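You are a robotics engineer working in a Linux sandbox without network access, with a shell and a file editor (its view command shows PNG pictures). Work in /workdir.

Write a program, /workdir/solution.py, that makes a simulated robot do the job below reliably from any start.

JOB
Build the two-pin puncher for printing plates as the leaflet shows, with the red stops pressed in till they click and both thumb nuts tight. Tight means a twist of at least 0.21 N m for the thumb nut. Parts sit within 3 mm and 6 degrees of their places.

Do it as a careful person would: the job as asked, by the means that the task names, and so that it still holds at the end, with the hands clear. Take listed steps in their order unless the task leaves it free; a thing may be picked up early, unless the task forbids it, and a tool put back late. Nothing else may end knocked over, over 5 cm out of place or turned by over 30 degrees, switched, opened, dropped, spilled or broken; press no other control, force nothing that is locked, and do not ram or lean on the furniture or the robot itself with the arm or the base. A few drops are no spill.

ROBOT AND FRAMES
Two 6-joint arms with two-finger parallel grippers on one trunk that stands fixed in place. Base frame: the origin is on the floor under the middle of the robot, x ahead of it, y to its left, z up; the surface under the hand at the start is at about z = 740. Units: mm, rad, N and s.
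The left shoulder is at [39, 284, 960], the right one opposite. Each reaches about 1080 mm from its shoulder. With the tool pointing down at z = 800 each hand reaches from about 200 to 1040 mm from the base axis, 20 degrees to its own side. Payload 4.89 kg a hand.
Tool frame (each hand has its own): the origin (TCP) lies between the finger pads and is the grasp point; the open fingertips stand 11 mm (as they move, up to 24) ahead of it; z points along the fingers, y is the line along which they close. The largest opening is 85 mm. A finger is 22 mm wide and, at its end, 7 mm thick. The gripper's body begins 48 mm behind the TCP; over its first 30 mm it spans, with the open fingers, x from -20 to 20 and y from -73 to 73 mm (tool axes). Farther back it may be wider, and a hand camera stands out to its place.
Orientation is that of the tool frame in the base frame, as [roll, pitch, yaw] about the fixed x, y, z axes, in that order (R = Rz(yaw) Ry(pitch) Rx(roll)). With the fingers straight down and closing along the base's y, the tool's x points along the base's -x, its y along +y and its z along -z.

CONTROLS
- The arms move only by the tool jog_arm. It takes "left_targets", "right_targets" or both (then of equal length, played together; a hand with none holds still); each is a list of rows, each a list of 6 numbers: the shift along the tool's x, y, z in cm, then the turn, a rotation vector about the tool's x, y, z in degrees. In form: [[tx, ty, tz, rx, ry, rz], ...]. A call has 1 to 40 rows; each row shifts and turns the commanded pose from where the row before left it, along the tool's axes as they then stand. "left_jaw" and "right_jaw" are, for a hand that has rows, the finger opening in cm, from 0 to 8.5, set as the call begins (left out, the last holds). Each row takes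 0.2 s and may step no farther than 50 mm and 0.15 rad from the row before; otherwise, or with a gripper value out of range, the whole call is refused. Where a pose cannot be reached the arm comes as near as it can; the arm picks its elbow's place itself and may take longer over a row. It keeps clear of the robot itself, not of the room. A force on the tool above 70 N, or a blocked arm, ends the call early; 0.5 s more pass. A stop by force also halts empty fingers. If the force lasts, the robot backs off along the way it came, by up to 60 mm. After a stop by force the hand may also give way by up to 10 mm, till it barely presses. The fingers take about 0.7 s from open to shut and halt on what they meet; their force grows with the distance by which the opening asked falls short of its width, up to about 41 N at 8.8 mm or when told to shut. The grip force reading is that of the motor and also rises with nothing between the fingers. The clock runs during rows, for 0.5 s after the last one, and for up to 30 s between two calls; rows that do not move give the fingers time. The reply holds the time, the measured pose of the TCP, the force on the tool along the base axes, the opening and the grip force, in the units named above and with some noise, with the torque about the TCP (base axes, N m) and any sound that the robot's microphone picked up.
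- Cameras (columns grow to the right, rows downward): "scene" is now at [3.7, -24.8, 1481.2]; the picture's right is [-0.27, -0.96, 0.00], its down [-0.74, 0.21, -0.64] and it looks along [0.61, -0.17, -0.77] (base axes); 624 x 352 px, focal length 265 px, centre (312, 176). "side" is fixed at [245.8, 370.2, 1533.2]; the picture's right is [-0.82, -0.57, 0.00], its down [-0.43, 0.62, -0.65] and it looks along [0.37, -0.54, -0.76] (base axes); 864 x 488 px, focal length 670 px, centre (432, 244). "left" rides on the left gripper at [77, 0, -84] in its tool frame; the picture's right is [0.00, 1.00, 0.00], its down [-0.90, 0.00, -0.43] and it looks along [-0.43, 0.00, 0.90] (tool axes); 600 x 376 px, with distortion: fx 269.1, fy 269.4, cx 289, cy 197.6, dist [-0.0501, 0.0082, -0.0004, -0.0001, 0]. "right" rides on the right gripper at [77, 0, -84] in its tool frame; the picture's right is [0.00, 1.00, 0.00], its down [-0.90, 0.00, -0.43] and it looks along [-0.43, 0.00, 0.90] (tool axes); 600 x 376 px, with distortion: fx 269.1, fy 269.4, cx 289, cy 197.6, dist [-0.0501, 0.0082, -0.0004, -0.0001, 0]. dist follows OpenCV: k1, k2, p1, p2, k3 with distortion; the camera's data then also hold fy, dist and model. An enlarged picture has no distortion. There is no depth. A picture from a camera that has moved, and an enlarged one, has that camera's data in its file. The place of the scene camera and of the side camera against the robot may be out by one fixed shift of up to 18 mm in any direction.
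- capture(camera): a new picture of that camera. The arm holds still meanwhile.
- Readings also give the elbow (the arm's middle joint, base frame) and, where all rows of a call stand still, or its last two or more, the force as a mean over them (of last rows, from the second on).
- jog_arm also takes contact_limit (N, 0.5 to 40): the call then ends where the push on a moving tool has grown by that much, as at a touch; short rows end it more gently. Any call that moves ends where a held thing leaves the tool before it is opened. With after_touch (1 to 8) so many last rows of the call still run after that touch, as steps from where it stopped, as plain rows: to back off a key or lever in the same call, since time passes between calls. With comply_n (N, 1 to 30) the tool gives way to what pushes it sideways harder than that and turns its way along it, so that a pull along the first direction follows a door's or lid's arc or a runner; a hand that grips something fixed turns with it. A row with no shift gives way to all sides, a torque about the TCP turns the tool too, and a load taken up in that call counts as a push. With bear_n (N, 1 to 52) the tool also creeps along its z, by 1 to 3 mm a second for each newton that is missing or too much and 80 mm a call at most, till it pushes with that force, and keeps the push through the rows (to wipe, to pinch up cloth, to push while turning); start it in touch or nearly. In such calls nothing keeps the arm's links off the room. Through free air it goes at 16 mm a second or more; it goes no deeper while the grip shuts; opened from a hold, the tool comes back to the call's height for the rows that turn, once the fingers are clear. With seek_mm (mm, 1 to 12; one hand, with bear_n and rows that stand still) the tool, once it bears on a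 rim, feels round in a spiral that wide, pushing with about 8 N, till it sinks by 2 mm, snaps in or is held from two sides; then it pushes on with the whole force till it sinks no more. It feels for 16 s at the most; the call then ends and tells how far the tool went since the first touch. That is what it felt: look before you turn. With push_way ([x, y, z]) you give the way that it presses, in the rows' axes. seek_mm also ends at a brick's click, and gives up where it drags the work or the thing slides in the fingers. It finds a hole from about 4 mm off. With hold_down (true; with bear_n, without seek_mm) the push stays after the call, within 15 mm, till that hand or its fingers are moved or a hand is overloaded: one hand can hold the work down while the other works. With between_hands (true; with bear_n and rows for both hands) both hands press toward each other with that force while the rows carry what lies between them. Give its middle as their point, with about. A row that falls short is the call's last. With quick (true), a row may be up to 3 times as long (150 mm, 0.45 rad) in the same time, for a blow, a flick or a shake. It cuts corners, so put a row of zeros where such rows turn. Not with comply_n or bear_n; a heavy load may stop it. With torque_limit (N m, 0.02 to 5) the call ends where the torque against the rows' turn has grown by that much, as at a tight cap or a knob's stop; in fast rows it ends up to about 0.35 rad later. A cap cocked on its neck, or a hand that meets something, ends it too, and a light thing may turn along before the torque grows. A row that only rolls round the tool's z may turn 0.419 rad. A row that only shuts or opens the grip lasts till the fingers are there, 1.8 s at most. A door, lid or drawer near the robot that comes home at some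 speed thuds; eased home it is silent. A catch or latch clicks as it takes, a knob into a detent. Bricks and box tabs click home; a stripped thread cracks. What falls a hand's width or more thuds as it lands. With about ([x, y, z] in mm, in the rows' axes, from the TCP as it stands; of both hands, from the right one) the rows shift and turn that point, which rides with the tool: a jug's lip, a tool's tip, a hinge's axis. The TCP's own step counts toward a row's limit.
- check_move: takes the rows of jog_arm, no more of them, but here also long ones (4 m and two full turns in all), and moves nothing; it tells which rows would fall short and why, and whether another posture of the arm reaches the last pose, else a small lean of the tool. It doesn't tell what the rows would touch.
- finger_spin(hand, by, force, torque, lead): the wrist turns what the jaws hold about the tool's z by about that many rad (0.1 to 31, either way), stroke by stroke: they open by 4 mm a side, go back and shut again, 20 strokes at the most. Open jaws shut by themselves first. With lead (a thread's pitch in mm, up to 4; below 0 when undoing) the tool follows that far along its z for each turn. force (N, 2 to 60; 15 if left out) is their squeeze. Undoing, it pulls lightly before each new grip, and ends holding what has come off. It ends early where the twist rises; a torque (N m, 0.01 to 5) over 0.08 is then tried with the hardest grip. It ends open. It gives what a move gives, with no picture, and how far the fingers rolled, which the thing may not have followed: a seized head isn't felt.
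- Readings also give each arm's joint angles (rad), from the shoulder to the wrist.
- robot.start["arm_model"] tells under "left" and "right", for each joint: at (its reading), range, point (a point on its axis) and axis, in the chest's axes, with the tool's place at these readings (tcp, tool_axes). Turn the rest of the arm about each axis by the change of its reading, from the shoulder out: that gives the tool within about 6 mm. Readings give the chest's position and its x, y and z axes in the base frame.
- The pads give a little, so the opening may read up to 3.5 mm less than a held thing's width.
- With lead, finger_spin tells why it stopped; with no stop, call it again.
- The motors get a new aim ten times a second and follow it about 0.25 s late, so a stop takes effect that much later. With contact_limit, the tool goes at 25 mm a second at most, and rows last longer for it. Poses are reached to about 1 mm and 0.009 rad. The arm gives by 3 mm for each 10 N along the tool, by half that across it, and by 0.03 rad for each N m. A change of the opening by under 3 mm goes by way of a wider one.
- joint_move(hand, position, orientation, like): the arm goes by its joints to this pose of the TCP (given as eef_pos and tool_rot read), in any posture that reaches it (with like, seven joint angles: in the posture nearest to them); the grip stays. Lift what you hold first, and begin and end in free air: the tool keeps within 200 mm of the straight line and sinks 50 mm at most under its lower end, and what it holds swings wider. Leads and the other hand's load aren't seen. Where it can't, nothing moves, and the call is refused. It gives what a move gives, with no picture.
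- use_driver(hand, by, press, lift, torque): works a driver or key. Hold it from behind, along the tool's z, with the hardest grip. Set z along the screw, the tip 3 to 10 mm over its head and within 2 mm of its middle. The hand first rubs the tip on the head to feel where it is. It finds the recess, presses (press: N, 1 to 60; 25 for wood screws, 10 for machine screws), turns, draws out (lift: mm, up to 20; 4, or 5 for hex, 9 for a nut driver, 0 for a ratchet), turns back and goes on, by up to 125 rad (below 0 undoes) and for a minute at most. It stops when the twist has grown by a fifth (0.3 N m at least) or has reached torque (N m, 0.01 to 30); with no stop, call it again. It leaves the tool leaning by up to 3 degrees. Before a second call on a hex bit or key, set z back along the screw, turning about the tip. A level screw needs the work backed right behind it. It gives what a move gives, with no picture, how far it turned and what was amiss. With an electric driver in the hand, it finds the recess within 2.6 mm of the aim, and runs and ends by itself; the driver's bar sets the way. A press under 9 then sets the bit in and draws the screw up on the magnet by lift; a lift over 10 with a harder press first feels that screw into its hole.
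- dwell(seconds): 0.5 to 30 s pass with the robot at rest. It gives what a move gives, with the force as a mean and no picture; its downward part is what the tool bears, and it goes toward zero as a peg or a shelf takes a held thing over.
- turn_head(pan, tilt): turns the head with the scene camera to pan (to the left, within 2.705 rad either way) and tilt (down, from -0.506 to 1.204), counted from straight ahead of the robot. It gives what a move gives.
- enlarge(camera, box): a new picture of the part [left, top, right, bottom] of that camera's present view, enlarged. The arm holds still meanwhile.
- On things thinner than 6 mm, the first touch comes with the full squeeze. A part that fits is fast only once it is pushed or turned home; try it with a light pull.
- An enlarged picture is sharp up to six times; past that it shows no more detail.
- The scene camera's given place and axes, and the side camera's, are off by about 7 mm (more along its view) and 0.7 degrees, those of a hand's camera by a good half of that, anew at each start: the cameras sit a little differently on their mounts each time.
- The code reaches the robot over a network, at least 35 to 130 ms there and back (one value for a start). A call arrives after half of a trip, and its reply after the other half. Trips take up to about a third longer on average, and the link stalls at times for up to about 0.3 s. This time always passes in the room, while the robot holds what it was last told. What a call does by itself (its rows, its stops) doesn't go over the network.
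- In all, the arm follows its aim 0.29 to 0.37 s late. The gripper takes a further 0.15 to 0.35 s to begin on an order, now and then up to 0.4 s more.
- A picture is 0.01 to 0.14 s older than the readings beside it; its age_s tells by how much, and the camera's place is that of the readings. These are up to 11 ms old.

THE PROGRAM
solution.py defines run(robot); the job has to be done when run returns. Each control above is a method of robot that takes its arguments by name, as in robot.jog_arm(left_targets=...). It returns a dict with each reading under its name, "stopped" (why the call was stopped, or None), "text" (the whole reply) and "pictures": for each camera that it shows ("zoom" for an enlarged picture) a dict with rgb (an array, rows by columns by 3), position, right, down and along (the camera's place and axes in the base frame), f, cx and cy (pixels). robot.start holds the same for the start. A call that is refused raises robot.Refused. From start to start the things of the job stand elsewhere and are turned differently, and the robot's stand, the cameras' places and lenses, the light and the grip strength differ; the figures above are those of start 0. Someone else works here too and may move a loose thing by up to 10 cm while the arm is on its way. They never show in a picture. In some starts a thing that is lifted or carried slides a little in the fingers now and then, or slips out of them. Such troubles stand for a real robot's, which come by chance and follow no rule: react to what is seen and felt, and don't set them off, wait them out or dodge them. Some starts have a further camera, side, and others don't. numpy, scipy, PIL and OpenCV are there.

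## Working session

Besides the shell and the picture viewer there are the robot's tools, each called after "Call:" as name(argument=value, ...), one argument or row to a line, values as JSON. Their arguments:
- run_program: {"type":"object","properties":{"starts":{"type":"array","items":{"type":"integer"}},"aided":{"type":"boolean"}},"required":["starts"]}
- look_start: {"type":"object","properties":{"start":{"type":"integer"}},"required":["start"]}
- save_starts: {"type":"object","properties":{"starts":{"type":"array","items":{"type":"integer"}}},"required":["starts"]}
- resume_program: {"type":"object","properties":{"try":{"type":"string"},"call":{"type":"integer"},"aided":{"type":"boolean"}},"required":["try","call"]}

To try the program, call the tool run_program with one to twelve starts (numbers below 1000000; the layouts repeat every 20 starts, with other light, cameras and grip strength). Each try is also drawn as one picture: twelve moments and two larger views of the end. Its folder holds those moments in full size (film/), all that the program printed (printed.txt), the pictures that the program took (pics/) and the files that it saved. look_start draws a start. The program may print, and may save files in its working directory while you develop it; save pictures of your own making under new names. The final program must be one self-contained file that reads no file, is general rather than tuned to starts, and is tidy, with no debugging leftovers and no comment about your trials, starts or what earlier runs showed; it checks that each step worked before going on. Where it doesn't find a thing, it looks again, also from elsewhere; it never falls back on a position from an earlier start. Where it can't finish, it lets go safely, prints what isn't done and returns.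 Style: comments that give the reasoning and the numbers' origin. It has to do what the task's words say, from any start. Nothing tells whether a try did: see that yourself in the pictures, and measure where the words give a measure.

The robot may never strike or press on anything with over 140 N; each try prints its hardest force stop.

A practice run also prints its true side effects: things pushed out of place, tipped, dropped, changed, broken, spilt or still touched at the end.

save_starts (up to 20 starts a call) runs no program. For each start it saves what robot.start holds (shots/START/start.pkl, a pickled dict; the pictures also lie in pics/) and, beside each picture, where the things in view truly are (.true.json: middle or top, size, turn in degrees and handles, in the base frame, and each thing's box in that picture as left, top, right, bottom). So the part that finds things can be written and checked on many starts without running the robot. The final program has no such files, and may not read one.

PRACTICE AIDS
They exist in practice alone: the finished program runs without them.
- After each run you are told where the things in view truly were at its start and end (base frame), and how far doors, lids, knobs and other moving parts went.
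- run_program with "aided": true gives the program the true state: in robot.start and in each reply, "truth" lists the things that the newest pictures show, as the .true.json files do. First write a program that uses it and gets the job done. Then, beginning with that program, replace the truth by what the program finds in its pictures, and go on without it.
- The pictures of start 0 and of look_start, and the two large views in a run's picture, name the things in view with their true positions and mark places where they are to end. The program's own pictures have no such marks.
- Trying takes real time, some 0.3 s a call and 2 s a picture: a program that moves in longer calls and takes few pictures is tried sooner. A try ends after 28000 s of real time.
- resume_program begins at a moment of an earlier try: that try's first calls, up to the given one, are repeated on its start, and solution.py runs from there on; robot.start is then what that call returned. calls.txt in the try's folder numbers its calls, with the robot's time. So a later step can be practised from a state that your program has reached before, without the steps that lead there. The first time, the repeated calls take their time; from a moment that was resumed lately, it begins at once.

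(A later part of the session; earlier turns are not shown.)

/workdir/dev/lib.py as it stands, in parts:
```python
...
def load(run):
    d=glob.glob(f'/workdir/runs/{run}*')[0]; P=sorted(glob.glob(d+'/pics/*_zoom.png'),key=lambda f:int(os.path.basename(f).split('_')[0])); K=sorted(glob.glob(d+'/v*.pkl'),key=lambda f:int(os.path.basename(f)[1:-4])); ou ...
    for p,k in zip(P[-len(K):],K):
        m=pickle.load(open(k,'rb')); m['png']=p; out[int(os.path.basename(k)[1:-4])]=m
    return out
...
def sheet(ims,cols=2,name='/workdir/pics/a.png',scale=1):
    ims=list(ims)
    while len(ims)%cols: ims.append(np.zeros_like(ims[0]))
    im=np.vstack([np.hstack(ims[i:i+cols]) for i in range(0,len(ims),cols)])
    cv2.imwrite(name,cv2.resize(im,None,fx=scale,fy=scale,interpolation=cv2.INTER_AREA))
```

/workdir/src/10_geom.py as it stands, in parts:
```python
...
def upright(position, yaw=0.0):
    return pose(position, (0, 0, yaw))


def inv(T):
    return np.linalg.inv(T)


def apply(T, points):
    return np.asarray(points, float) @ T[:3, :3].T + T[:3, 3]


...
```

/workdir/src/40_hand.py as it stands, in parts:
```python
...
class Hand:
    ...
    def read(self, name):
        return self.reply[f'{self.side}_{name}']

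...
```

```bash
cd /workdir && cat src/30_view.py src/40_hand.py src/50_calib.py
```

```text
# ------------------------------------------------------ pictures and fits
# A "body" is a list of (shape, pose in the body's frame).

class View:
    """One enlarged, and so undistorted, picture with its camera's pose."""

    def __init__(self, picture, tcp, mount):
        self.rgb, self.f, self.tcp = picture['rgb'], picture['f'], tcp
        self.place(mount)
        self.centre = np.array([picture['cx'], picture['cy']]) - 0.5
        self.size = np.array(self.rgb.shape[1::-1])
        # The root lifts the dark tones, where the die and the base have their edges.
        self.smooth = cv2.GaussianBlur(16 * np.sqrt(self.rgb.astype(np.float32) + 8), (0, 0), 1)
        self.gx, self.gy = (cv2.Sobel(self.smooth, -1, *d, scale=1 / 8) for d in ((1, 0), (0, 1)))
        # Most of any picture is plain, so the median slope is the camera's grain.
        self.faint = max(1.0, 3 * np.median(np.hypot(norm(self.gx), norm(self.gy))))

    def place(self, mount):
        self.camera = self.tcp @ mount
        self.eye = self.camera[:3, 3]

    def project(self, points):
        q = apply(inv(self.camera), points)
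        return self.f * q[..., :2] / np.maximum(q[..., 2:], 1) + self.centre

    def on_level(self, uv, z):
        """Where the rays through pixels meet the level z."""
        xy = (np.asarray(uv, float) - self.centre) / self.f
        ray = np.concatenate([xy, np.ones_like(xy[..., :1])], -1) @ self.camera[:3, :3].T
        return self.eye + ray * (z - self.eye[2]) / np.minimum(ray[..., 2:], -1e-3)

    def inside(self, uv, border=2):
        return ((uv >= border) & (uv < self.size - border - 1)).all(-1)

    def pixels_per_mm(self, point):
        return self.f / max(apply(inv(self.camera), point)[2], 1)

    @staticmethod
    def sample(image, uv):
        uv = np.atleast_2d(uv).astype(np.float32)
        grid = uv if uv.ndim == 3 else uv[None]
        out = cv2.remap(image, grid[..., 0], grid[..., 1], cv2.INTER_LINEAR,
                        borderMode=cv2.BORDER_REPLICATE)
        return out if uv.ndim == 3 else out[0]

    def hidden(self, points, solids, grown=-0.15):
        hidden = np.zeros(len(points), bool)
        for shape, T in solids:
            hidden |= shape.hides(apply(inv(T), points), apply(inv(T), self.eye), grown)
        return hidden

    def edges(self, body, T, cover=()):
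        """The body's visible edge points, their pixels and their normals there."""
        solids = [(shape, T @ L) for shape, L in body]
        found = []
        for shape, S in solids:
            points, ways, tests = shape.outline(apply(inv(S), self.eye))
            found.append((apply(S, points), ways @ S[:3, :3].T, apply(S, tests)))
        points, ways, tests = (np.vstack(a) for a in zip(*found))
        uv = self.project(points)
        seen = self.inside(uv) & ~self.hidden(tests, solids) & ~self.hidden(tests, cover, 0.5)
        along = unit(self.project(points + 0.1 * ways) - uv)
        return points[seen], uv[seen], np.c_[-along[:, 1], along[:, 0]][seen]

    def slope(self, uv, normals):
        """The change of colour across each edge, at a row of pixels per edge."""
        nx, ny = normals.T[..., None, None].astype(np.float32)
        return norm(self.sample(self.gx, uv) * nx + self.sample(self.gy, uv) * ny)

    def nearest_edges(self, uv, normals, reach):
        """How far along each normal the best edge lies; NaN where there is none."""
        steps = np.arange(-reach - 0.5, reach + 0.51, 0.5)
        g = self.slope(uv[:, None] + steps[:, None] * normals[:, None], normals)
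        mid = g[:, 1:-1]
        peak = (mid > g[:, :-2]) & (mid >= g[:, 2:]) & (mid > self.faint)
        merit = peak * np.minimum(mid, 4 * self.faint) * np.exp(-(steps[1:-1] / reach) ** 2)
        i, row = merit.argmax(1) + 1, np.arange(len(uv))
        a, b, c = g[row, i - 1], g[row, i], g[row, i + 1]
        offset = steps[i] + 0.25 * (a - c) / np.minimum(a - 2 * b + c, -1e-6)
        return np.where(peak.any(1), offset, np.nan)

    def best_shift(self, uv, normals, reach):
        """The shift of an outline, in pixels, that lays it on the most edges."""
        pick = slice(None, None, max(1, len(uv) // 250))
        uv, normals, best = uv[pick], normals[pick], np.zeros(2)
        step = max(1.0, reach / 24)
        for span, by in ((reach, step), (step, step / 3)):
            axis = np.arange(-span, span + by / 2, by)
            shifts = best + np.stack(np.meshgrid(axis, axis), -1).reshape(-1, 2)
            g = self.slope(uv[:, None] + shifts, normals)
            merit = (g / (g + 3 * self.faint)).mean(0)
            best = shifts[merit.argmax()]
        return best, merit.max()


ON_TABLE = np.eye(6)[[0, 1, 5]]
SLIDE_FLAT = np.eye(6)[:2]
SLIDE = np.eye(6)[:3]


def robust_step(J, miss, scale):
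    """Solve J step = miss, with little heed to rows that are off by more than `scale`."""
    step = np.zeros(J.shape[1])
    for _ in range(8):
        w = 1 / (1 + ((miss - J @ step) / scale) ** 2)
        step = np.linalg.solve(J.T @ (w[:, None] * J) + 0.02 * np.eye(len(step)), J.T @ (w * miss))
    return step


def fit(views, body, T, freedoms, search=0.0, cover=None):
    """Move a body along the given twists till its edges lie on the pictures'.

    With `search` (mm) it first tries all places that far along the first two
    twists. `cover(view)` lists solids that may hide it. Returns the pose and
    the share of its visible edges that the pictures show.
    """
    covers = [cover(v) if cover else () for v in views]
    scales = [v.pixels_per_mm(T[:3, 3]) for v in views]
    if search:
        points, uv, normals = views[0].edges(body, T, covers[0])
        if len(points) < 12:
            return T, 0.0
        shift, _ = views[0].best_shift(uv, normals, search * scales[0])
        mid = points.mean(0)
        J = views[0].project(mid + freedoms[:2, :3]) - views[0].project(mid)
        T = shifted(T, np.linalg.solve(J.T, shift) @ freedoms[:2, :3])
    # The last reach is under a chamfer's width, so that its two edges aren't mixed up.
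    for reach in (2.0, 1.4, 1.0, 0.6, 0.4, 0.3):
        rows, misses = [], []
        for view, hides, scale in zip(views, covers, scales):
            points, uv, normals = view.edges(body, T, hides)
            if not len(points):
                continue
            arms = points - T[:3, 3]
            moved = [view.project(points + 1e-3 * (t[:3] + np.cross(t[3:], arms))) for t in freedoms]
            rows.append(((np.array(moved) - uv) * normals).sum(-1).T * 1e3 / scale)
            misses.append(view.nearest_edges(uv, normals, max(1.5, reach * scale)) / scale)
        if not rows or np.isfinite(np.concatenate(misses)).sum() < 12:
            return T, 0.0
        J, miss = np.vstack(rows), np.concatenate(misses)
        seen = np.isfinite(miss)
        T = twisted(T, robust_step(J[seen], miss[seen], reach / 3) @ freedoms)
    return T, seen.mean()


# -------------------------------------------------------------- the hands

class Trouble(Exception):
    """A step didn't go as planned; the message says what was seen."""


def tip_lead(opening):
    """How far the fingertips stand ahead of the TCP (found by touching the table)."""
    return float(np.interp(opening, (0, 16, 30, 43, 56, 70, 85), (23.8, 24.1, 23.6, 22.2, 19.8, 16.2, 11)))


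def stated_mount():
    """The hand camera in the tool frame, as the robot's description gives it."""
    c, s = np.cos(np.radians(25.5)), np.sin(np.radians(25.5))
    mount = pose((77, 0, -84))
    mount[:3, :3] = np.array([[0, 1, 0], [-c, 0, -s], [-s, 0, c]]).T
    return mount


class Hand:
    """One arm with its gripper and camera.

    Rows move the commanded pose, which no reading tells and which is truer than
    any one reading. So it is kept here as `aim`, with its variance as `doubt`.
    """

    STILL = [[0.0] * 6]

    def __init__(self, robot, side):
        self.robot, self.side, self.reply = robot, side, robot.start
        self.outward = 1 if side == 'left' else -1
        self.mount, self.calibrated = stated_mount(), False
        self.aim, self.doubt = self.tcp, 0.1
        picture = robot.start['pictures'][side]
        self.frame = np.array(picture['rgb'].shape[1::-1])
        self.focal, self.middle = picture['f'], np.array([picture['cx'], picture['cy']])
        model = robot.start['arm_model'][side]
        p, across = np.array(model['point']), np.array(model['axis'][1])
        self.shoulder = p[0] + robot.start['chest position']
        self.stretch = norm(np.cross(p[3] - p[1], across)) + norm(np.cross(p[4] - p[3], across))
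        self.wrist_aside = (p[5] - p[0]) @ across
        self.wrist_link = abs((p[6] - p[5]) @ model['axis'][5])
        self.wrist_to_tcp = abs((model['tcp'] - p[5]) @ model['axis'][6])

    # Readings

    def read(self, name):
        return self.reply[f'{self.side}_{name}']

    @property
    def tcp(self):
        return pose(self.read('eef_pos'), Rotation.from_euler('xyz', self.read('tool_rot')).as_rotvec())

    @property
    def opening(self):
        return self.read('grip_width')

    # Reach

    def heading(self, T):
        """The direction of the upright plane in which the arm works at this pose."""
        wrist = T[:3, 3] - self.wrist_to_tcp * T[:3, 2] - self.shoulder
        aside = np.clip(self.wrist_aside / norm(wrist[:2]), -1, 1)
        return np.arctan2(wrist[1], wrist[0]) - np.arcsin(aside)

    def yaw(self, T):
        """The hand's yaw, counted the way round that the last joint can go."""
        return self.heading(T) + wrap(np.arctan2(T[1, 1], T[0, 1]) - np.pi / 2 - self.heading(T))

    def spare_reach(self, T):
        """How many mm the arm has left at this pose; below 0 it can't get there."""
        heading = self.heading(T)
        across = np.array([-np.sin(heading), np.cos(heading), 0])
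        wrist = T[:3, 3] - self.wrist_to_tcp * T[:3, 2] - self.shoulder
        span = norm(np.cross(wrist - self.wrist_link * unit(np.cross(T[:3, 2], across)), across))
        # The last joint ends at 3.05 rad, and the elbow folds no closer than 130 mm.
        if abs(self.yaw(T) - heading) > 2.85 or span < 160:
            return -100.0
        return self.stretch - span

    # Moving

    def call(self, control, **arguments):
        self.reply = getattr(self.robot, control)(**arguments)
        if 'commanded pose is now the measured one' in (self.reply['stopped'] or ''):
            self.aim, self.doubt = self.tcp, 0.1
        trace(self, control, arguments)
        return self.reply['stopped']

    def jog(self, rows, jaw=None, **options):
        if jaw is not None:
            options[f'{self.side}_jaw'] = float(np.clip(jaw / 10, 0, 8.5))
        return self.call('jog_arm', **{f'{self.side}_targets': rows}, **options)

    def between(self, A, B, step):
        """Poses from A to B, at most `step` mm and 0.14 rad apart."""
        spin = self.yaw(B) - self.yaw(A)
        tip = turn_between(A, pose(rotvec=spin * -EZ) @ B)
        way = B[:3, 3] - A[:3, 3]
        n = int(np.ceil(max(norm(way) / step, np.hypot(spin, norm(tip)) / 0.14, 1e-6)))
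        return [twisted(twisted(A, np.r_[way, tip] * t), np.r_[0, 0, 0, spin * t * EZ])
                for t in np.arange(1, n + 1) / n]

    def follow(self, poses, jaw=None, **options):
        """Play one row for each pose; tells why the arm stopped, if it did."""
        for i in range(0, len(poses), 40):
            path = [self.aim] + poses[i:i + 40]
            moves = [inv(A) @ B for A, B in zip(path, path[1:])]
            self.aim = path[-1]
            stopped = self.jog([[*(M[:3, 3] / 10).tolist(), *np.degrees(turn_between(np.eye(4), M)).tolist()]
                                for M in moves], jaw, **options)
            if stopped and "on the row's line" in stopped:
                self.aim = min(path, key=lambda T: norm(T[:3, 3] - self.tcp[:3, 3]))
                self.doubt += 0.05
            if stopped:
                return stopped
        steps = [norm(M[:3, 3]) for M in moves if norm(M[:3, 3]) > 0.01]
        if steps and 'contact_limit' not in options:
            self.correct_aim(steps[-1], sum(steps))

    def correct_aim(self, last_step, length):
        """Weigh the reading against the reckoned aim, as a Kalman filter does.

        The tool scatters about its aim by 0.45 mm after a row of 1 mm and by
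        1 mm after a long one. Tool angles are read to 0.001 rad, which makes
        the reckoning less sure with each mm travelled.
        """
        miss = self.tcp[:3, 3] - self.aim[:3, 3]
        if norm(miss) > 7 or norm(turn_between(self.aim, self.tcp)) > 0.03:
            self.aim, self.doubt = self.tcp, 1.0
            return
        self.doubt += 0.005 + (0.001 * length) ** 2
        gain = self.doubt / (self.doubt + np.interp(last_step, (1, 20), (0.45, 1.0)) ** 2)
        self.aim, self.doubt = shifted(self.aim, gain * miss), (1 - gain) * self.doubt

    def go(self, *goals, step=40, jaw=None):
        """Go through free air, and wait till the arm is steady enough for a picture."""
        for _ in range(2):
            path = [self.aim]
            for goal in goals:
                # The pause at each corner keeps the arm, which lags, from cutting it.
                path += self.between(path[-1], goal, step) + [goal]
            stopped = self.follow(path[1:] + [goal] * 2, jaw)
            miss = norm(self.tcp[:3, 3] - goal[:3, 3])
            if stopped or miss < 7:
                break
            goals = [goal]
        if stopped or miss > 8:
            raise Trouble(f'the {self.side} hand stopped {miss:.0f} mm short ({stopped})')

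    def settle(self, goal, way=EZ):
        """Go to a pose with care: the last 4 mm in short rows, from the given side."""
        self.go(shifted(goal, 4 * way), step=20)
        for back in (2, 0):
            self.go(shifted(goal, back * way), step=1)

    def feel(self, goal, limit, step=1.0):
        """Go slowly toward a pose; true if a touch ended the move."""
        return bool(self.follow(self.between(self.aim, goal, step) + [goal], contact_limit=limit))

    def set_jaw(self, opening):
        # The gripper begins up to 0.75 s late and then needs up to 0.7 s.
        self.jog(self.STILL * 6, opening)

    def seek(self, force, width):
        """Bear straight down and feel round for a hole."""
        way = (self.tcp[:3, :3].T @ -EZ).tolist()
        if not self.jog(self.STILL * 5, bear_n=force, push_way=way, seek_mm=width):
            self.aim, self.doubt = self.tcp, 4.0

    # Seeing

    def look(self, points, margin=12.0):
        """An enlarged picture that takes in these points and `margin` mm around them."""
        q = apply(inv(self.tcp @ self.mount), np.atleast_2d(points))
        depth = np.maximum(q[:, 2:], 20)
        uv, pad = self.focal * q[:, :2] / depth + self.middle, self.focal * margin / depth
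        low, high = (uv - pad).min(0), (uv + pad).max(0)
        # Past six times a picture shows no more detail.
        size = self.frame * np.clip(((high - low) / self.frame).max(), 1 / 6, 1)
        corner = np.clip((low + high - size) / 2, 0, self.frame - size)
        return self.enlarge([*corner, *(corner + size)])

    def enlarge(self, box):
        reply = self.robot.enlarge(camera=self.side, box=[int(round(b)) for b in box])
        # The place given with a picture is less true than the tool's reading.
        view = View(reply['pictures']['zoom'], self.tcp, self.mount)
        trace_view(self, reply['pictures']['zoom'])
        return view


def calibrate(views, mount, body, T):
    """Find how a camera truly sits on its hand, from pictures of one resting body.

    One mount and one pose of the body have to explain all the views. At first
    they disagree by many mm, so each is fitted on its own to learn which
    pixels show which edge. Returns the mount, the body's pose and each
    picture's median miss in mm.
    """
    def varied(x):
        return mount @ pose(x[:3], x[3:6] / 300), twisted(T, np.r_[x[6:9], 0, 0, x[9] / 100])

    def misses(x):
        tried, S = varied(x)
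        out = []
        for view, (points, uv, normals) in zip(views, matches):
            view.place(tried)
            out.append(((uv - view.project(apply(S, points))) * normals).sum(1)
                       / view.pixels_per_mm(S[:3, 3]))
        return out

    def merit(depth):
        for view in views:
            view.place(mount @ pose(depth * EZ))
        return sum(v.best_shift(*v.edges(body, T)[1:], 16 * v.pixels_per_mm(T[:3, 3]))[1] for v in views)

    # The camera is off most along its view, which changes the size of what it sees.
    mount = mount @ pose(max(np.arange(-15, 16, 3), key=merit) * EZ)
    for search, reach in ((16, 1.5), (6, 1.0), (0, 0.8), (0, 0.5), (0, 0.4), (0, 0.4)):
        matches = []
        for view in views:
            view.place(mount)
            S = T
            if search:
                S = fit([view], body, S, ON_TABLE, search)[0]
                S = fit([view], body, S, np.eye(6)[[0, 1, 2, 5]])[0]
            points, uv, normals = view.edges(body, S)
            offset = view.nearest_edges(uv, normals, max(1.5, reach * view.pixels_per_mm(S[:3, 3])))
            ok = np.isfinite(offset)
            matches.append((apply(inv(S), points[ok]), (uv + offset[:, None] * normals)[ok], normals[ok]))
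        for scale in (3 * reach, reach / 3) if search else (reach / 3,):
            miss = np.concatenate(misses(np.zeros(10)))
            J = np.array([miss - np.concatenate(misses(0.01 * x)) for x in np.eye(10)]).T / 0.01
            mount, T = varied(robust_step(J, miss, scale))
    return mount, T, [np.median(abs(m)) if len(m) > 50 else np.inf for m in misses(np.zeros(10))]
```

```bash
cd /workdir && cat dev/m5.py dev/lib.py dev/reach2.py && cat dev/m3.py && ls runs/014_start0 runs/014_start0/pics | head -80
```

```text
def run(robot):
    H={s:Hand(robot,s) for s in('left','right')}
    def park(h): h.go(shifted(h.aim,(0,0,max(0,1050-h.aim[2,3]))),hand_down((350,620*h.outward,1070)))
    b=[t for t in robot.start['truth'] if t['name']=='punch base'][0]
    B=upright((*b['centre'][:2],740),np.radians(b['yaw']))
    park(H['right'])
    for s,ys in(('left',(500,250,0)),('right',(-500,-250))):
        h=H[s]
        for i,y in enumerate(ys):
            for x in (270,440,610,780)[::(1,-1)[i%2]]:
                T=hand_down((x+77,y,1070))
                lean=0
                while h.spare_reach(T)<15: lean+=0.05; T=hand_down((x+77-300*lean,y,1070),0,lean)
                h.go(T,jaw=85); h.enlarge([139,40,439,228])
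        park(h)
    for s in('left','right'):
        h=H[s]; mid=apply(B,[0,0,20]); n=0
        for yaw,lean,dist,off in [(0,-0.3,300,(0,0)),(-1.5,0,280,(0,60)),(0.4,0.25,300,(0,-70)),(1.5,0,270,(30,50)),(1.3,-0.3,330,(0,-60))]:
            T=hand_down((0,0,0),yaw,lean); C=T@h.mount
            T[:3,3]=mid-apply(C,[off[1],-off[0],dist])
            if h.spare_reach(T)<15 or T[1,3]*h.outward<-330: continue
            h.go(T); h.look(apply(B,[[x,y,20] for x in(-125,125) for y in(-50,50)]))
        park(h)
import glob,sys,os
for f in sorted(glob.glob('/workdir/src/[1-5]*.py')): exec(open(f).read())
def load(run):
    d=glob.glob(f'/workdir/runs/{run}*')[0]; P=sorted(glob.glob(d+'/pics/*_zoom.png'),key=lambda f:int(os.path.basename(f).split('_')[0])); K=sorted(glob.glob(d+'/v*.pkl'),key=lambda f:int(os.path.basename(f)[1:-4])); out={}
    for p,k in zip(P[-len(K):],K):
        m=pickle.load(open(k,'rb')); m['png']=p; out[int(os.path.basename(k)[1:-4])]=m
    return out
def view(m):
    pic=dict(m['pic'],rgb=cv2.imread(m['png'])[...,::-1].copy()); return View(pic,m['tcp'],m['mount'])
def draw(v,*bodies,g=0.7):
    im=(255*(v.rgb[:376,:600,::-1]/255.)**g).astype(np.uint8).copy()
    for (b,T),col in zip(bodies,itertools.cycle([(0,0,255),(255,0,255),(255,255,0)])):
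        for u in v.edges(b,T)[1]: im[min(im.shape[0]-1,int(round(u[1]))),min(im.shape[1]-1,int(round(u[0])))]=col
    out=np.zeros((376,600,3),np.uint8); out[:im.shape[0],:im.shape[1]]=im
    return out
def sheet(ims,cols=2,name='/workdir/pics/a.png',scale=1):
    ims=list(ims)
    while len(ims)%cols: ims.append(np.zeros_like(ims[0]))
    im=np.vstack([np.hstack(ims[i:i+cols]) for i in range(0,len(ims),cols)])
    cv2.imwrite(name,cv2.resize(im,None,fx=scale,fy=scale,interpolation=cv2.INTER_AREA))
exec(open('/workdir/dev/lib.py').read())
import json
NAMES={'punch base':'base','punch die':'die','back stop':'stop','spacer':'spacer','guide plate':'plate','thumb nut':'nut','die spring':'spring','punch pin':'pin','press bar':'bar'}
class R: pass
def truth(s):
    out={}
    for f in glob.glob(f'/workdir/shots/{s}/pics/*.true.json'):
        for t in json.load(open(f))['things']: out[(t['name'],tuple(t['centre']))]=t
    return list(out.values())
if __name__=='__main__':
  for s in range(20):
    r=R(); r.start=pickle.load(open(f'/workdir/shots/{s}/start.pkl','rb'))
    H=[Hand(r,x) for x in('left','right')]
    tr=truth(s); b=[t for t in tr if t['name']=='punch base'][0]; B=upright((*b['centre'][:2],740),np.radians(b['yaw']))
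    sp=lambda p,z:[int(h.spare_reach(hand_down((p[0],p[1],z),0))) for h in H]
    studs=[sp(apply(B,[k*95,17,0]),900) for k in(1,-1)]
    line=f'{s} n={sum(t["name"] in NAMES for t in tr)} studs {studs} tilt {set(t["tilt"] for t in tr if t["name"] in NAMES)}'
    ok=[min(studs[0][i],studs[1][i])>10 for i in(0,1)]
    for t in tr:
        if t['name'] in NAMES and t['name']!='punch base':
            a=sp(t['centre'],t['foot_top_z'][1]+40)
            if not any(ok[i] and a[i]>15 for i in(0,1)): line+=f'\n     {NAMES[t["name"]]} {t["centre"]} yaw {t["yaw"]} {a}'
    print(line)

NAMES={'punch base':'base','punch die':'die','back stop':'stop','spacer':'spacer','guide plate':'plate','thumb nut':'nut','die spring':'spring','punch pin':'pin','press bar':'bar'}
GRIP={'die':(20,12.7),'stop':(14,10.5),'spacer':(21,3),'plate':(56,2.5),'nut':(28,4),'spring':(17.6,7),'pin':(16,32),'bar':(40,22)}
def run(robot):
    H={s:Hand(robot,s) for s in('left','right')}
    parts={}
    for t in robot.start['truth']:
        if t['name'] in NAMES: parts.setdefault(NAMES[t['name']],[]).append(upright((*t['centre'][:2],t['foot_top_z'][0]),np.radians(t['yaw'])))
    B=parts['base'][0]
    def sync():
        r=max((h.reply for h in H.values()),key=lambda r:r['t'])
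        for h in H.values(): h.reply=r
    def park(h): h.go(shifted(h.tcp,(0,0,max(0,950-h.tcp[2,3]))),hand_down((350,620*h.outward,1050))); sync()
    cur=[None]
    def use(s):
        sync()
        if cur[0]==s: return H[s]
        park(H['left' if s=='right' else 'right']); cur[0]=s; h=H[s]
        if not h.calibrated:
            nonlocal B
            shots=[]; mid=apply(B,[0,0,20])
            for yaw,lean,dist,off in [(0,-0.3,300,(0,0)),(-1.5,0,280,(0,60)),(0.4,0.25,300,(0,-70)),(1.5,0,270,(30,50)),(1.3,-0.3,330,(0,-60))]:
                T=hand_down((0,0,0),yaw,lean); C=T@h.mount
                T[:3,3]=mid-apply(C,[off[1],-off[0],dist])
                h.go(T); shots.append(h.look(apply(B,[[x,y,20] for x in(-125,125) for y in(-50,50)])))
            h.mount,B,e=calibrate(shots,h.mount,built,B); h.calibrated=True
            D=inv(stated_mount())@h.mount
            print('CAL',s,B[:3,3],yaw_of(B),np.array(e),D[:3,3],1000*Rotation.from_matrix(D[:3,:3]).as_rotvec())
        return h
    built=[(SHAPES['base'],np.eye(4))]
    def inhand(h,kind,T,v):
        R=h.tcp[:3,:3]; fr=[np.r_[R[:,0],0,0,0],np.r_[R[:,1],0,0,0],np.r_[R[:,2],0,0,0],np.r_[0,0,0,R[:,1]]]
        if kind in('plate','bar'): fr+=[np.r_[0,0,0,R[:,0]],np.r_[0,0,0,R[:,2]]]
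        T1,sc=fit([v],body_of(kind),T,np.array(fr),3)
        return inv(h.tcp)@T1,sc
    def corners(kind,T):
        S=SHAPES[kind]; hx,hy=S.boxes[0][:2] if S.boxes else (S.radius,S.radius)
        return apply(T,[[x,y,z] for x in(-hx,hx) for y in(-hy,hy) for z in(0,S.height)])
    def pick(h,kind,T,yaw):
        w,tip=GRIP[kind]; S=SHAPES[kind]; fr=ON_TABLE if kind in('plate','bar') else SLIDE_FLAT
        h.go(shifted(h.tcp,(0,0,max(0,900-h.tcp[2,3]))),hand_down(T[:3,3]+[0,0,S.height+115],yaw),jaw=min(w+14,85))
        h.go(hand_down(T[:3,3]+[0,0,S.height+45],yaw))
        v=h.look(corners(kind,T),12)
        T1,sc=fit([v],body_of(kind),T,fr,5); print('FIT',kind,T1[:3,3],sc); 
        if kind in('plate','bar'): yaw+=wrap(yaw_of(T1)-yaw_of(T))
        T=T1
        G=hand_down(T[:3,3]+[0,0,tip+tip_lead(w)],yaw)
        h.go(shifted(G,(0,0,S.height-tip+8)))
        if h.feel(G,5,4): raise Trouble('touch')
        h.trim(G,near=1.0)
        h.set_jaw(0)
        v=h.look(corners(kind,T),8)
        T1,sc=fit([v],body_of(kind),T,fr,3); L=inv(h.tcp)@T1
        ref,sc2=inhand(h,kind,T1,v)
        print('GRIP',kind,T1[:3,3]-T[:3,3],L[:3,3],sc,'free',ref[:3,3]-L[:3,3],np.degrees(turn_between(L,ref)),sc2)
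        h.go(shifted(h.tcp,(0,0,12)),step=4); h.go(shifted(h.tcp,(0,0,900-h.tcp[2,3])))
        return L,ref
    def place(h,kind,i,L,ref,seat,yaw,rise):
        nonlocal B
        w,tip=GRIP[kind]; S=SHAPES[kind]
        def goal():
            G=B@seat
            if kind not in('plate','bar'): G=upright(G[:3,3],yaw+yaw_of(hand_down((0,0,0))@L))
            return G@inv(L)
        if kind=='bar' and abs(h.yaw(goal()))>np.pi/2+0.1: seat=seat@upright((0,0,0),np.pi)
        h.go(shifted(goal(),(0,0,max(900-goal()[2,3],rise+40))))
        T=h.tcp@L
        v=h.look(corners(kind,T),8)
        now,sc=inhand(h,kind,T,v)
        print('INHAND',kind,now[:3,3]-ref[:3,3],np.degrees(turn_between(ref,now)),sc)
        v=h.look(apply(B,[[x,y,20] for x in(-125,125) for y in(-50,50)]))
        B1,sc=fit([v],built,B,ON_TABLE,4,lambda v:[(S,T)]); print('BASE',B1[:3,3],yaw_of(B1),sc); B=B1
        pts=apply(L,{'plate':[(95,16,0),(-95,16,0)],'bar':[(50,0,0),(-50,0,0)]}.get(kind,[(0,0,0)]))
        G=goal(); h.go(shifted(G,(0,0,rise+4))); h.trim(shifted(G,(0,0,rise+4)),pts)
        def depth(tag): print('DEPTH',tag,kind,(apply(h.tcp,pts)-apply(G,pts)).tolist().__repr__()[:0],(apply(h.tcp,pts)-apply(G,pts)).ravel())
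        h.feel(shifted(G,(0,0,-4)),4 if kind in('spring','pin','bar','nut') else 8); depth('feel')
        if h.tcp[2,3]-G[2,3]>2.5 and kind not in('nut',): h.push(10,seek_mm=3); depth('seek')
        if kind=='die' and i==0:
            h.push(15,2); depth('push'); h.set_jaw(w+10); h.go(shifted(h.tcp,(0,0,3))); depth('up')
        if kind=='stop' and i==0:
            h.feel(shifted(h.tcp,(0,0,4)),3,1); depth('pull'); h.jog(h.STILL*3); h.feel(shifted(h.tcp,(0,0,-4)),2,1); depth('back')
        if kind=='nut':
            for k in range(4):
                r=h.call('finger_spin',hand=h.side,by=31,force=30,torque=0.3,lead=1.25); depth('spin'); print(r['text'])
                if k==1: break
        h.set_jaw(w+10); h.go(shifted(h.tcp,(0,0,20)),step=10); h.go(shifted(h.tcp,(0,0,70)))
        T=B@seat; v=h.look(corners(kind,T),12)
        T1,sc=fit([v],body_of(kind),T,SLIDE,3,lambda v:[(s,B@l) for s,l in built[1:]]); print('PLACED',kind,(inv(T)@T1)[:3,3],sc)
        built.append((S,seat))
    plan=[('die',i,pose((k*50,-12,10)),10) for i,k in enumerate((1,-1))]+[('stop',i,pose((k*22,14,12.5)),7.5) for i,k in enumerate((1,-1))]+[('spacer',i,pose((k*95,17,20)),41) for i,k in enumerate((1,-1))]
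    plan+=[('plate',0,pose((0,1,35)),26)]+[('nut',i,pose((k*95,17,48)),13) for i,k in enumerate((1,-1))]+[('spring',i,pose((k*50,-12,44)),4) for i,k in enumerate((1,-1))]+[('pin',i,pose((k*50,-12,37.4)),30.3) for i,k in enumerate((1,-1))]+[('bar',0,pose((0,-12,80.4)),9)]
    for kind,i,seat,rise in plan[4:]:
        T=parts[kind][i]; print('=====',kind,i)
        h=use(max(H,key=lambda s:min(H[s].spare_reach(hand_down((*X[:2,3],900))) for X in (T,B@seat))+(1000 if s==cur[0] and min(H[s].spare_reach(hand_down((*X[:2,3],900))) for X in (T,B@seat))>30 else 0)))
        yaw=0
        if kind=='plate': yaw=wrap(yaw_of(T))
        if kind=='bar': yaw=wrap(2*(yaw_of(T)+np.pi/2))/2; T=upright(T[:3,3],yaw-np.pi/2)
        L,ref=pick(h,kind,T,yaw)
        place(h,kind,i,L,ref,seat,0,rise)
    park(h)
runs/014_start0:
calls.txt
film
film.png
pics
printed.txt
solution.py
v003.pkl
v005.pkl
v007.pkl
v009.pkl
v011.pkl
v013.pkl
v015.pkl
v017.pkl
v019.pkl
v021.pkl
v023.pkl
v025.pkl
v028.pkl
v030.pkl
v032.pkl
v034.pkl
v036.pkl
v038.pkl
v040.pkl
v042.pkl
v045.pkl
v047.pkl
v049.pkl
v051.pkl
v053.pkl
v056.pkl
v058.pkl
v060.pkl
v062.pkl
v064.pkl

runs/014_start0/pics:
000_left.json
000_left.png
000_right.json
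000_right.png
000_scene.json
000_scene.png
000_side.json
000_side.png
004_zoom.json
004_zoom.png
006_zoom.json
006_zoom.png
008_zoom.json
008_zoom.png
011_zoom.json
011_zoom.png
013_zoom.json
013_zoom.png
016_zoom.json
016_zoom.png
018_zoom.json
018_zoom.png
020_zoom.json
020_zoom.png
023_zoom.json
023_zoom.png
025_zoom.json
025_zoom.png
027_zoom.json
027_zoom.png
030_zoom.json
030_zoom.png
034_zoom.json
034_zoom.png
036_zoom.json
036_zoom.png
039_zoom.json
039_zoom.png
041_zoom.json
041_zoom.png
044_zoom.json
```

```bash
cd /workdir && cat > dev/s1.py <<'E'
exec(open('/workdir/dev/lib.py').read())
s=int(sys.argv[1])
M=load(f'01[45]_start{s}/'[:-1]+'') if False else None
d=glob.glob(f'/workdir/runs/01[45]_start{s}')[0]
P=sorted(glob.glob(d+'/pics/*_zoom.png'))[:20]
ims=[cv2.imread(p) for p in P]
print(ims[0].shape)
sheet(ims,4,scale=0.66)
E
python3 dev/s1.py 0
```

```text
(377, 600, 3)
```

View /workdir/pics/a.png

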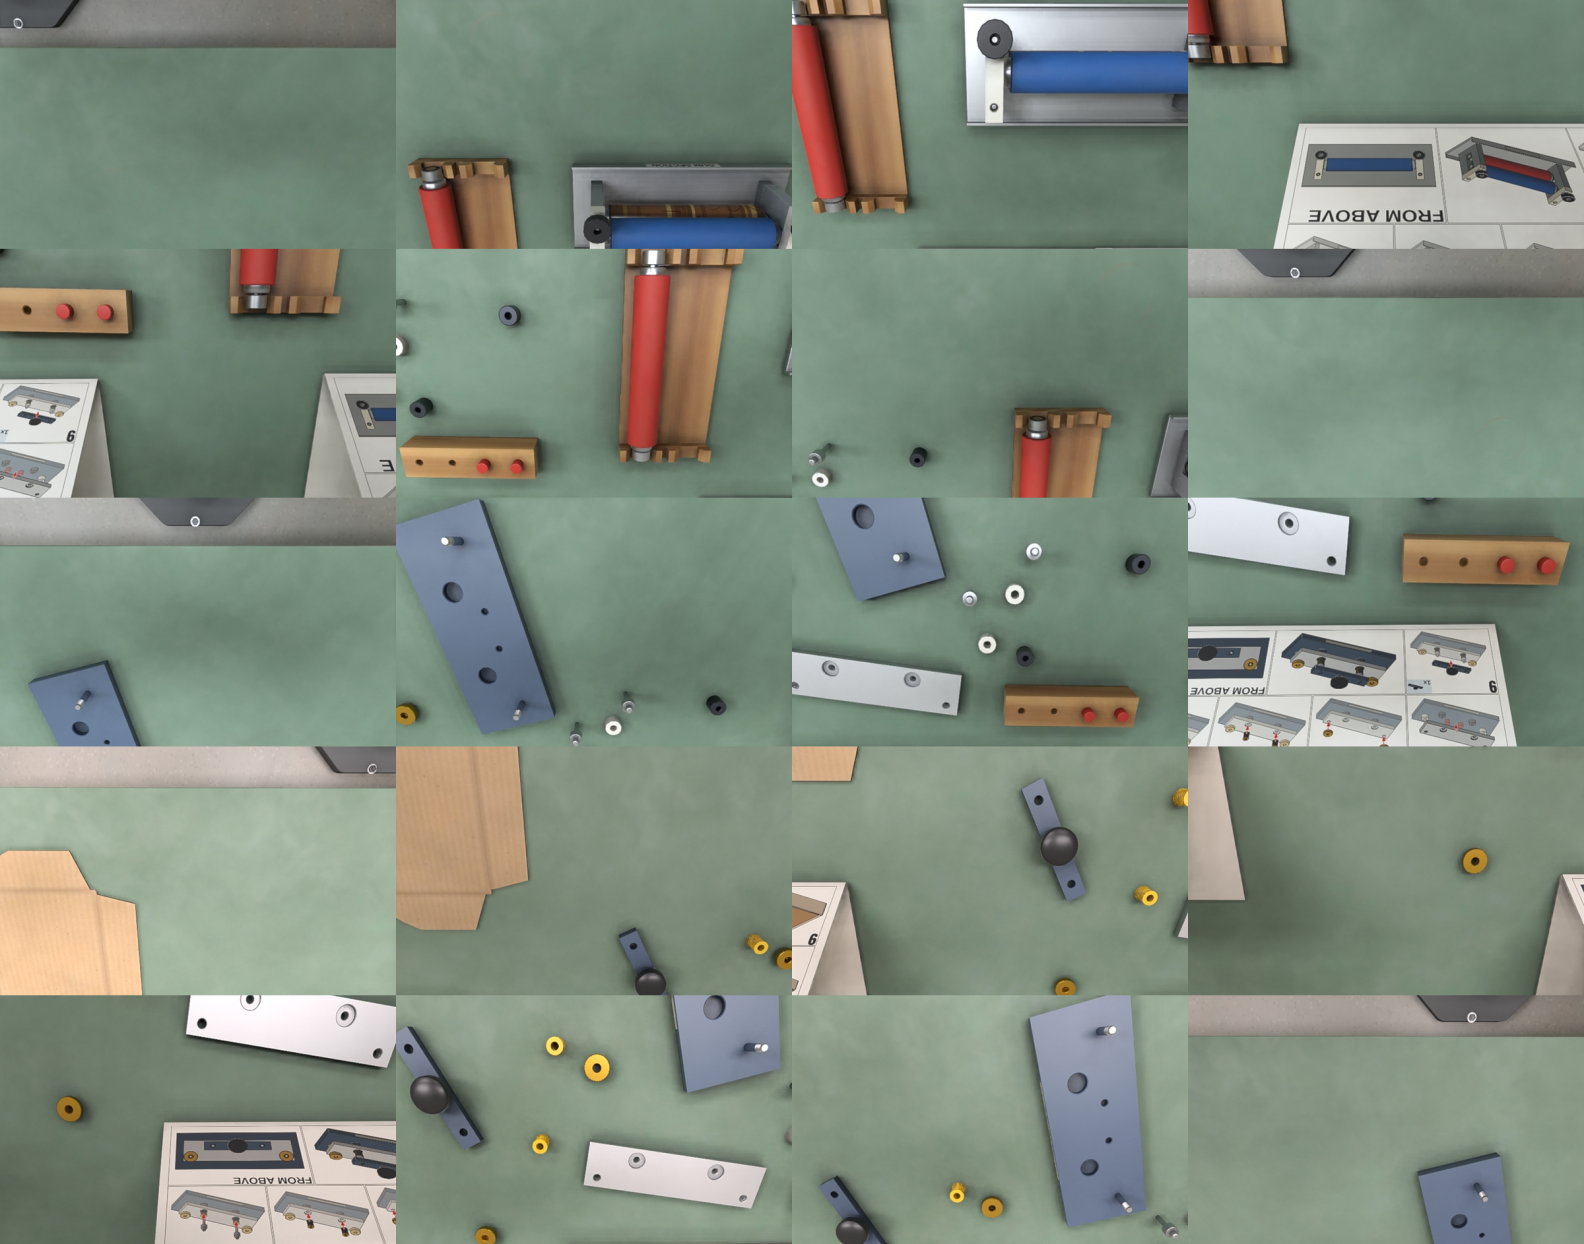

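```bash
cd /workdir && cat >> dev/lib.py <<'E'
import json
NAMES={'punch base':'base','punch die':'die','back stop':'stop','spacer':'spacer','guide plate':'plate','thumb nut':'nut','die spring':'spring','punch pin':'pin','press bar':'bar'}
def truth(s):
    out={}
    for f in glob.glob(f'/workdir/shots/{s}/pics/*.true.json'):
        for t in json.load(open(f))['things']: out[(t['name'],tuple(t['centre']))]=t
    return list(out.values())
def parts(s):
    return [(NAMES[t['name']],upright((*t['centre'][:2],t['foot_top_z'][0]),np.radians(t['yaw']))) for t in truth(s) if t['name'] in NAMES]
def survey(s):
    M=load(f'{14 if s<10 else 15:03d}_start{s}' if s else '014_start0')
    return [M[k] for k in sorted(M)]
E
sed -i 's|d=glob.glob(f./workdir/runs/{run}\*.)\[0\]|d=sorted(glob.glob(f"/workdir/runs/{run}*"))[0]|' dev/lib.py
cat > dev/s1.py <<'E'
exec(open('/workdir/dev/lib.py').read())
ims=[]
for s in range(20):
    S=survey(s); P=parts(s)
    best=None
    for m in S[:20]:
        C=inv(m['tcp']@m['mount']); p=m['pic']
        n=0
        for k,T in P:
            q=apply(C,T[:3,3]); u=q[:2]/q[2]*p['f']+(p['cx'],p['cy'])
            n+=(20<u[0]<580 and 20<u[1]<356)
        if best is None or n>best[0]: best=(n,m)
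    ims.append(cv2.resize(cv2.imread(best[1]['png']),(600,376)))
    print(s,len(S),len(P),cv2.imread(best[1]['png']).shape,round(best[1]['pic']['f']),end=' | ')
sheet(ims,4,scale=0.66)
E
python3 dev/s1.py; python3 - <<'E'
exec(open('/workdir/dev/lib.py').read())
for t in truth(0): print(t)
E
```

```text
0 30 15 (377, 600, 3) 522 | 1 30 15 (377, 600, 3) 522 | 2 30 15 (377, 600, 3) 522 | 3 30 15 (377, 600, 3) 522 | 4 21 15 (377, 600, 3) 522 | 5 30 15 (377, 600, 3) 522 | 6 30 15 (377, 600, 3) 522 | 7 30 15 (377, 600, 3) 522 | 8 29 15 (377, 600, 3) 522 | 9 30 15 (377, 600, 3) 522 | 10 30 15 (377, 600, 3) 522 | 11 30 15 (377, 600, 3) 522 | 12 30 15 (377, 600, 3) 522 | 13 28 15 (377, 600, 3) 522 | 14 28 15 (377, 600, 3) 522 | 15 30 15 (377, 600, 3) 522 | 16 30 15 (377, 600, 3) 522 | 17 29 15 (377, 600, 3) 522 | 18 30 15 (377, 600, 3) 522 | 19 30 15 (377, 600, 3) 522 | {'name': 'punch base', 'centre': [532.0, -128.0, 770.0], 'size': [250.0, 100.0, 61.0], 'yaw': 15.0, 'tilt': 0, 'foot_top_z': [740.0, 801.0], 'box': [-22, -7, 132, 141]}
{'name': 'guide plate', 'centre': [767.0, -148.0, 746.0], 'size': [220.0, 56.0, 13.0], 'yaw': -98.0, 'tilt': 0, 'foot_top_z': [740.0, 753.0], 'box': [17, 171, 156, 222]}
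{'name': 'punch die', 'centre': [731.0, 43.0, 750.0], 'size': [20.0, 19.0, 21.0], 'yaw': -180.0, 'tilt': 0, 'foot_top_z': [740.0, 761.0], 'box': [187, 170, 203, 186]}
{'name': 'spacer', 'centre': [659.0, 28.0, 747.0], 'size': [21.0, 20.0, 15.0], 'yaw': -75.0, 'tilt': 0, 'foot_top_z': [740.0, 755.0], 'box': [171, 124, 188, 141]}
{'name': 'die spring', 'centre': [726.0, -311.0, 752.0], 'size': [18.0, 17.0, 24.0], 'yaw': -140.0, 'tilt': 0, 'foot_top_z': [740.0, 764.0], 'box': [-27, 168, -2, 184]}
{'name': 'punch pin', 'centre': [615.0, 44.0, 766.0], 'size': [16.0, 16.0, 52.0], 'yaw': -152.0, 'tilt': 0, 'foot_top_z': [740.0, 792.0], 'box': [169, 97, 189, 111]}
{'name': 'punch die', 'centre': [628.0, 161.0, 750.0], 'size': [20.0, 19.0, 21.0], 'yaw': -68.0, 'tilt': 0, 'foot_top_z': [740.0, 761.0], 'box': [259, 102, 274, 119]}
{'name': 'spacer', 'centre': [716.0, -2.0, 747.0], 'size': [21.0, 20.0, 15.0], 'yaw': -149.0, 'tilt': 0, 'foot_top_z': [740.0, 755.0], 'box': [157, 161, 174, 176]}
{'name': 'die spring', 'centre': [619.0, -289.0, 752.0], 'size': [18.0, 17.0, 24.0], 'yaw': -77.0, 'tilt': 0, 'foot_top_z': [740.0, 764.0], 'box': [-29, 102, -19, 114]}
{'name': 'punch pin', 'centre': [660.0, -20.0, 766.0], 'size': [16.0, 16.0, 52.0], 'yaw': 144.0, 'tilt': 0, 'foot_top_z': [740.0, 792.0], 'box': [129, 130, 152, 144]}
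{'name': 'press bar', 'centre': [667.0, -424.0, 760.0], 'size': [136.0, 40.0, 40.0], 'yaw': -154.0, 'tilt': 0, 'foot_top_z': [740.0, 780.0]}
{'name': 'back stop', 'centre': [794.0, 159.0, 780.0], 'size': [14.0, 14.0, 21.0], 'yaw': 89.0, 'tilt': 0, 'foot_top_z': [770.0, 791.0], 'box': [263, 217, 273, 229]}
{'name': 'thumb nut', 'centre': [641.0, -245.0, 747.0], 'size': [28.0, 27.0, 14.0], 'yaw': -177.0, 'tilt': 0, 'foot_top_z': [740.0, 754.0], 'box': [-11, 113, 14, 133]}
{'name': 'back stop', 'centre': [794.0, 119.0, 780.0], 'size': [14.0, 14.0, 21.0], 'yaw': 89.0, 'tilt': 0, 'foot_top_z': [770.0, 791.0], 'box': [238, 216, 248, 228]}
{'name': 'thumb nut', 'centre': [856.0, -395.0, 747.0], 'size': [28.0, 27.0, 14.0], 'yaw': 153.0, 'tilt': 0, 'foot_top_z': [740.0, 754.0], 'box': [-30, 233, -11, 248]}
{'name': 'red roller', 'centre': [680.0, 310.0, 767.0], 'size': [222.0, 36.0, 36.0], 'yaw': 0.0, 'tilt': 0, 'foot_top_z': [749.0, 785.0], 'box': [350, 65, 393, 219]}
```

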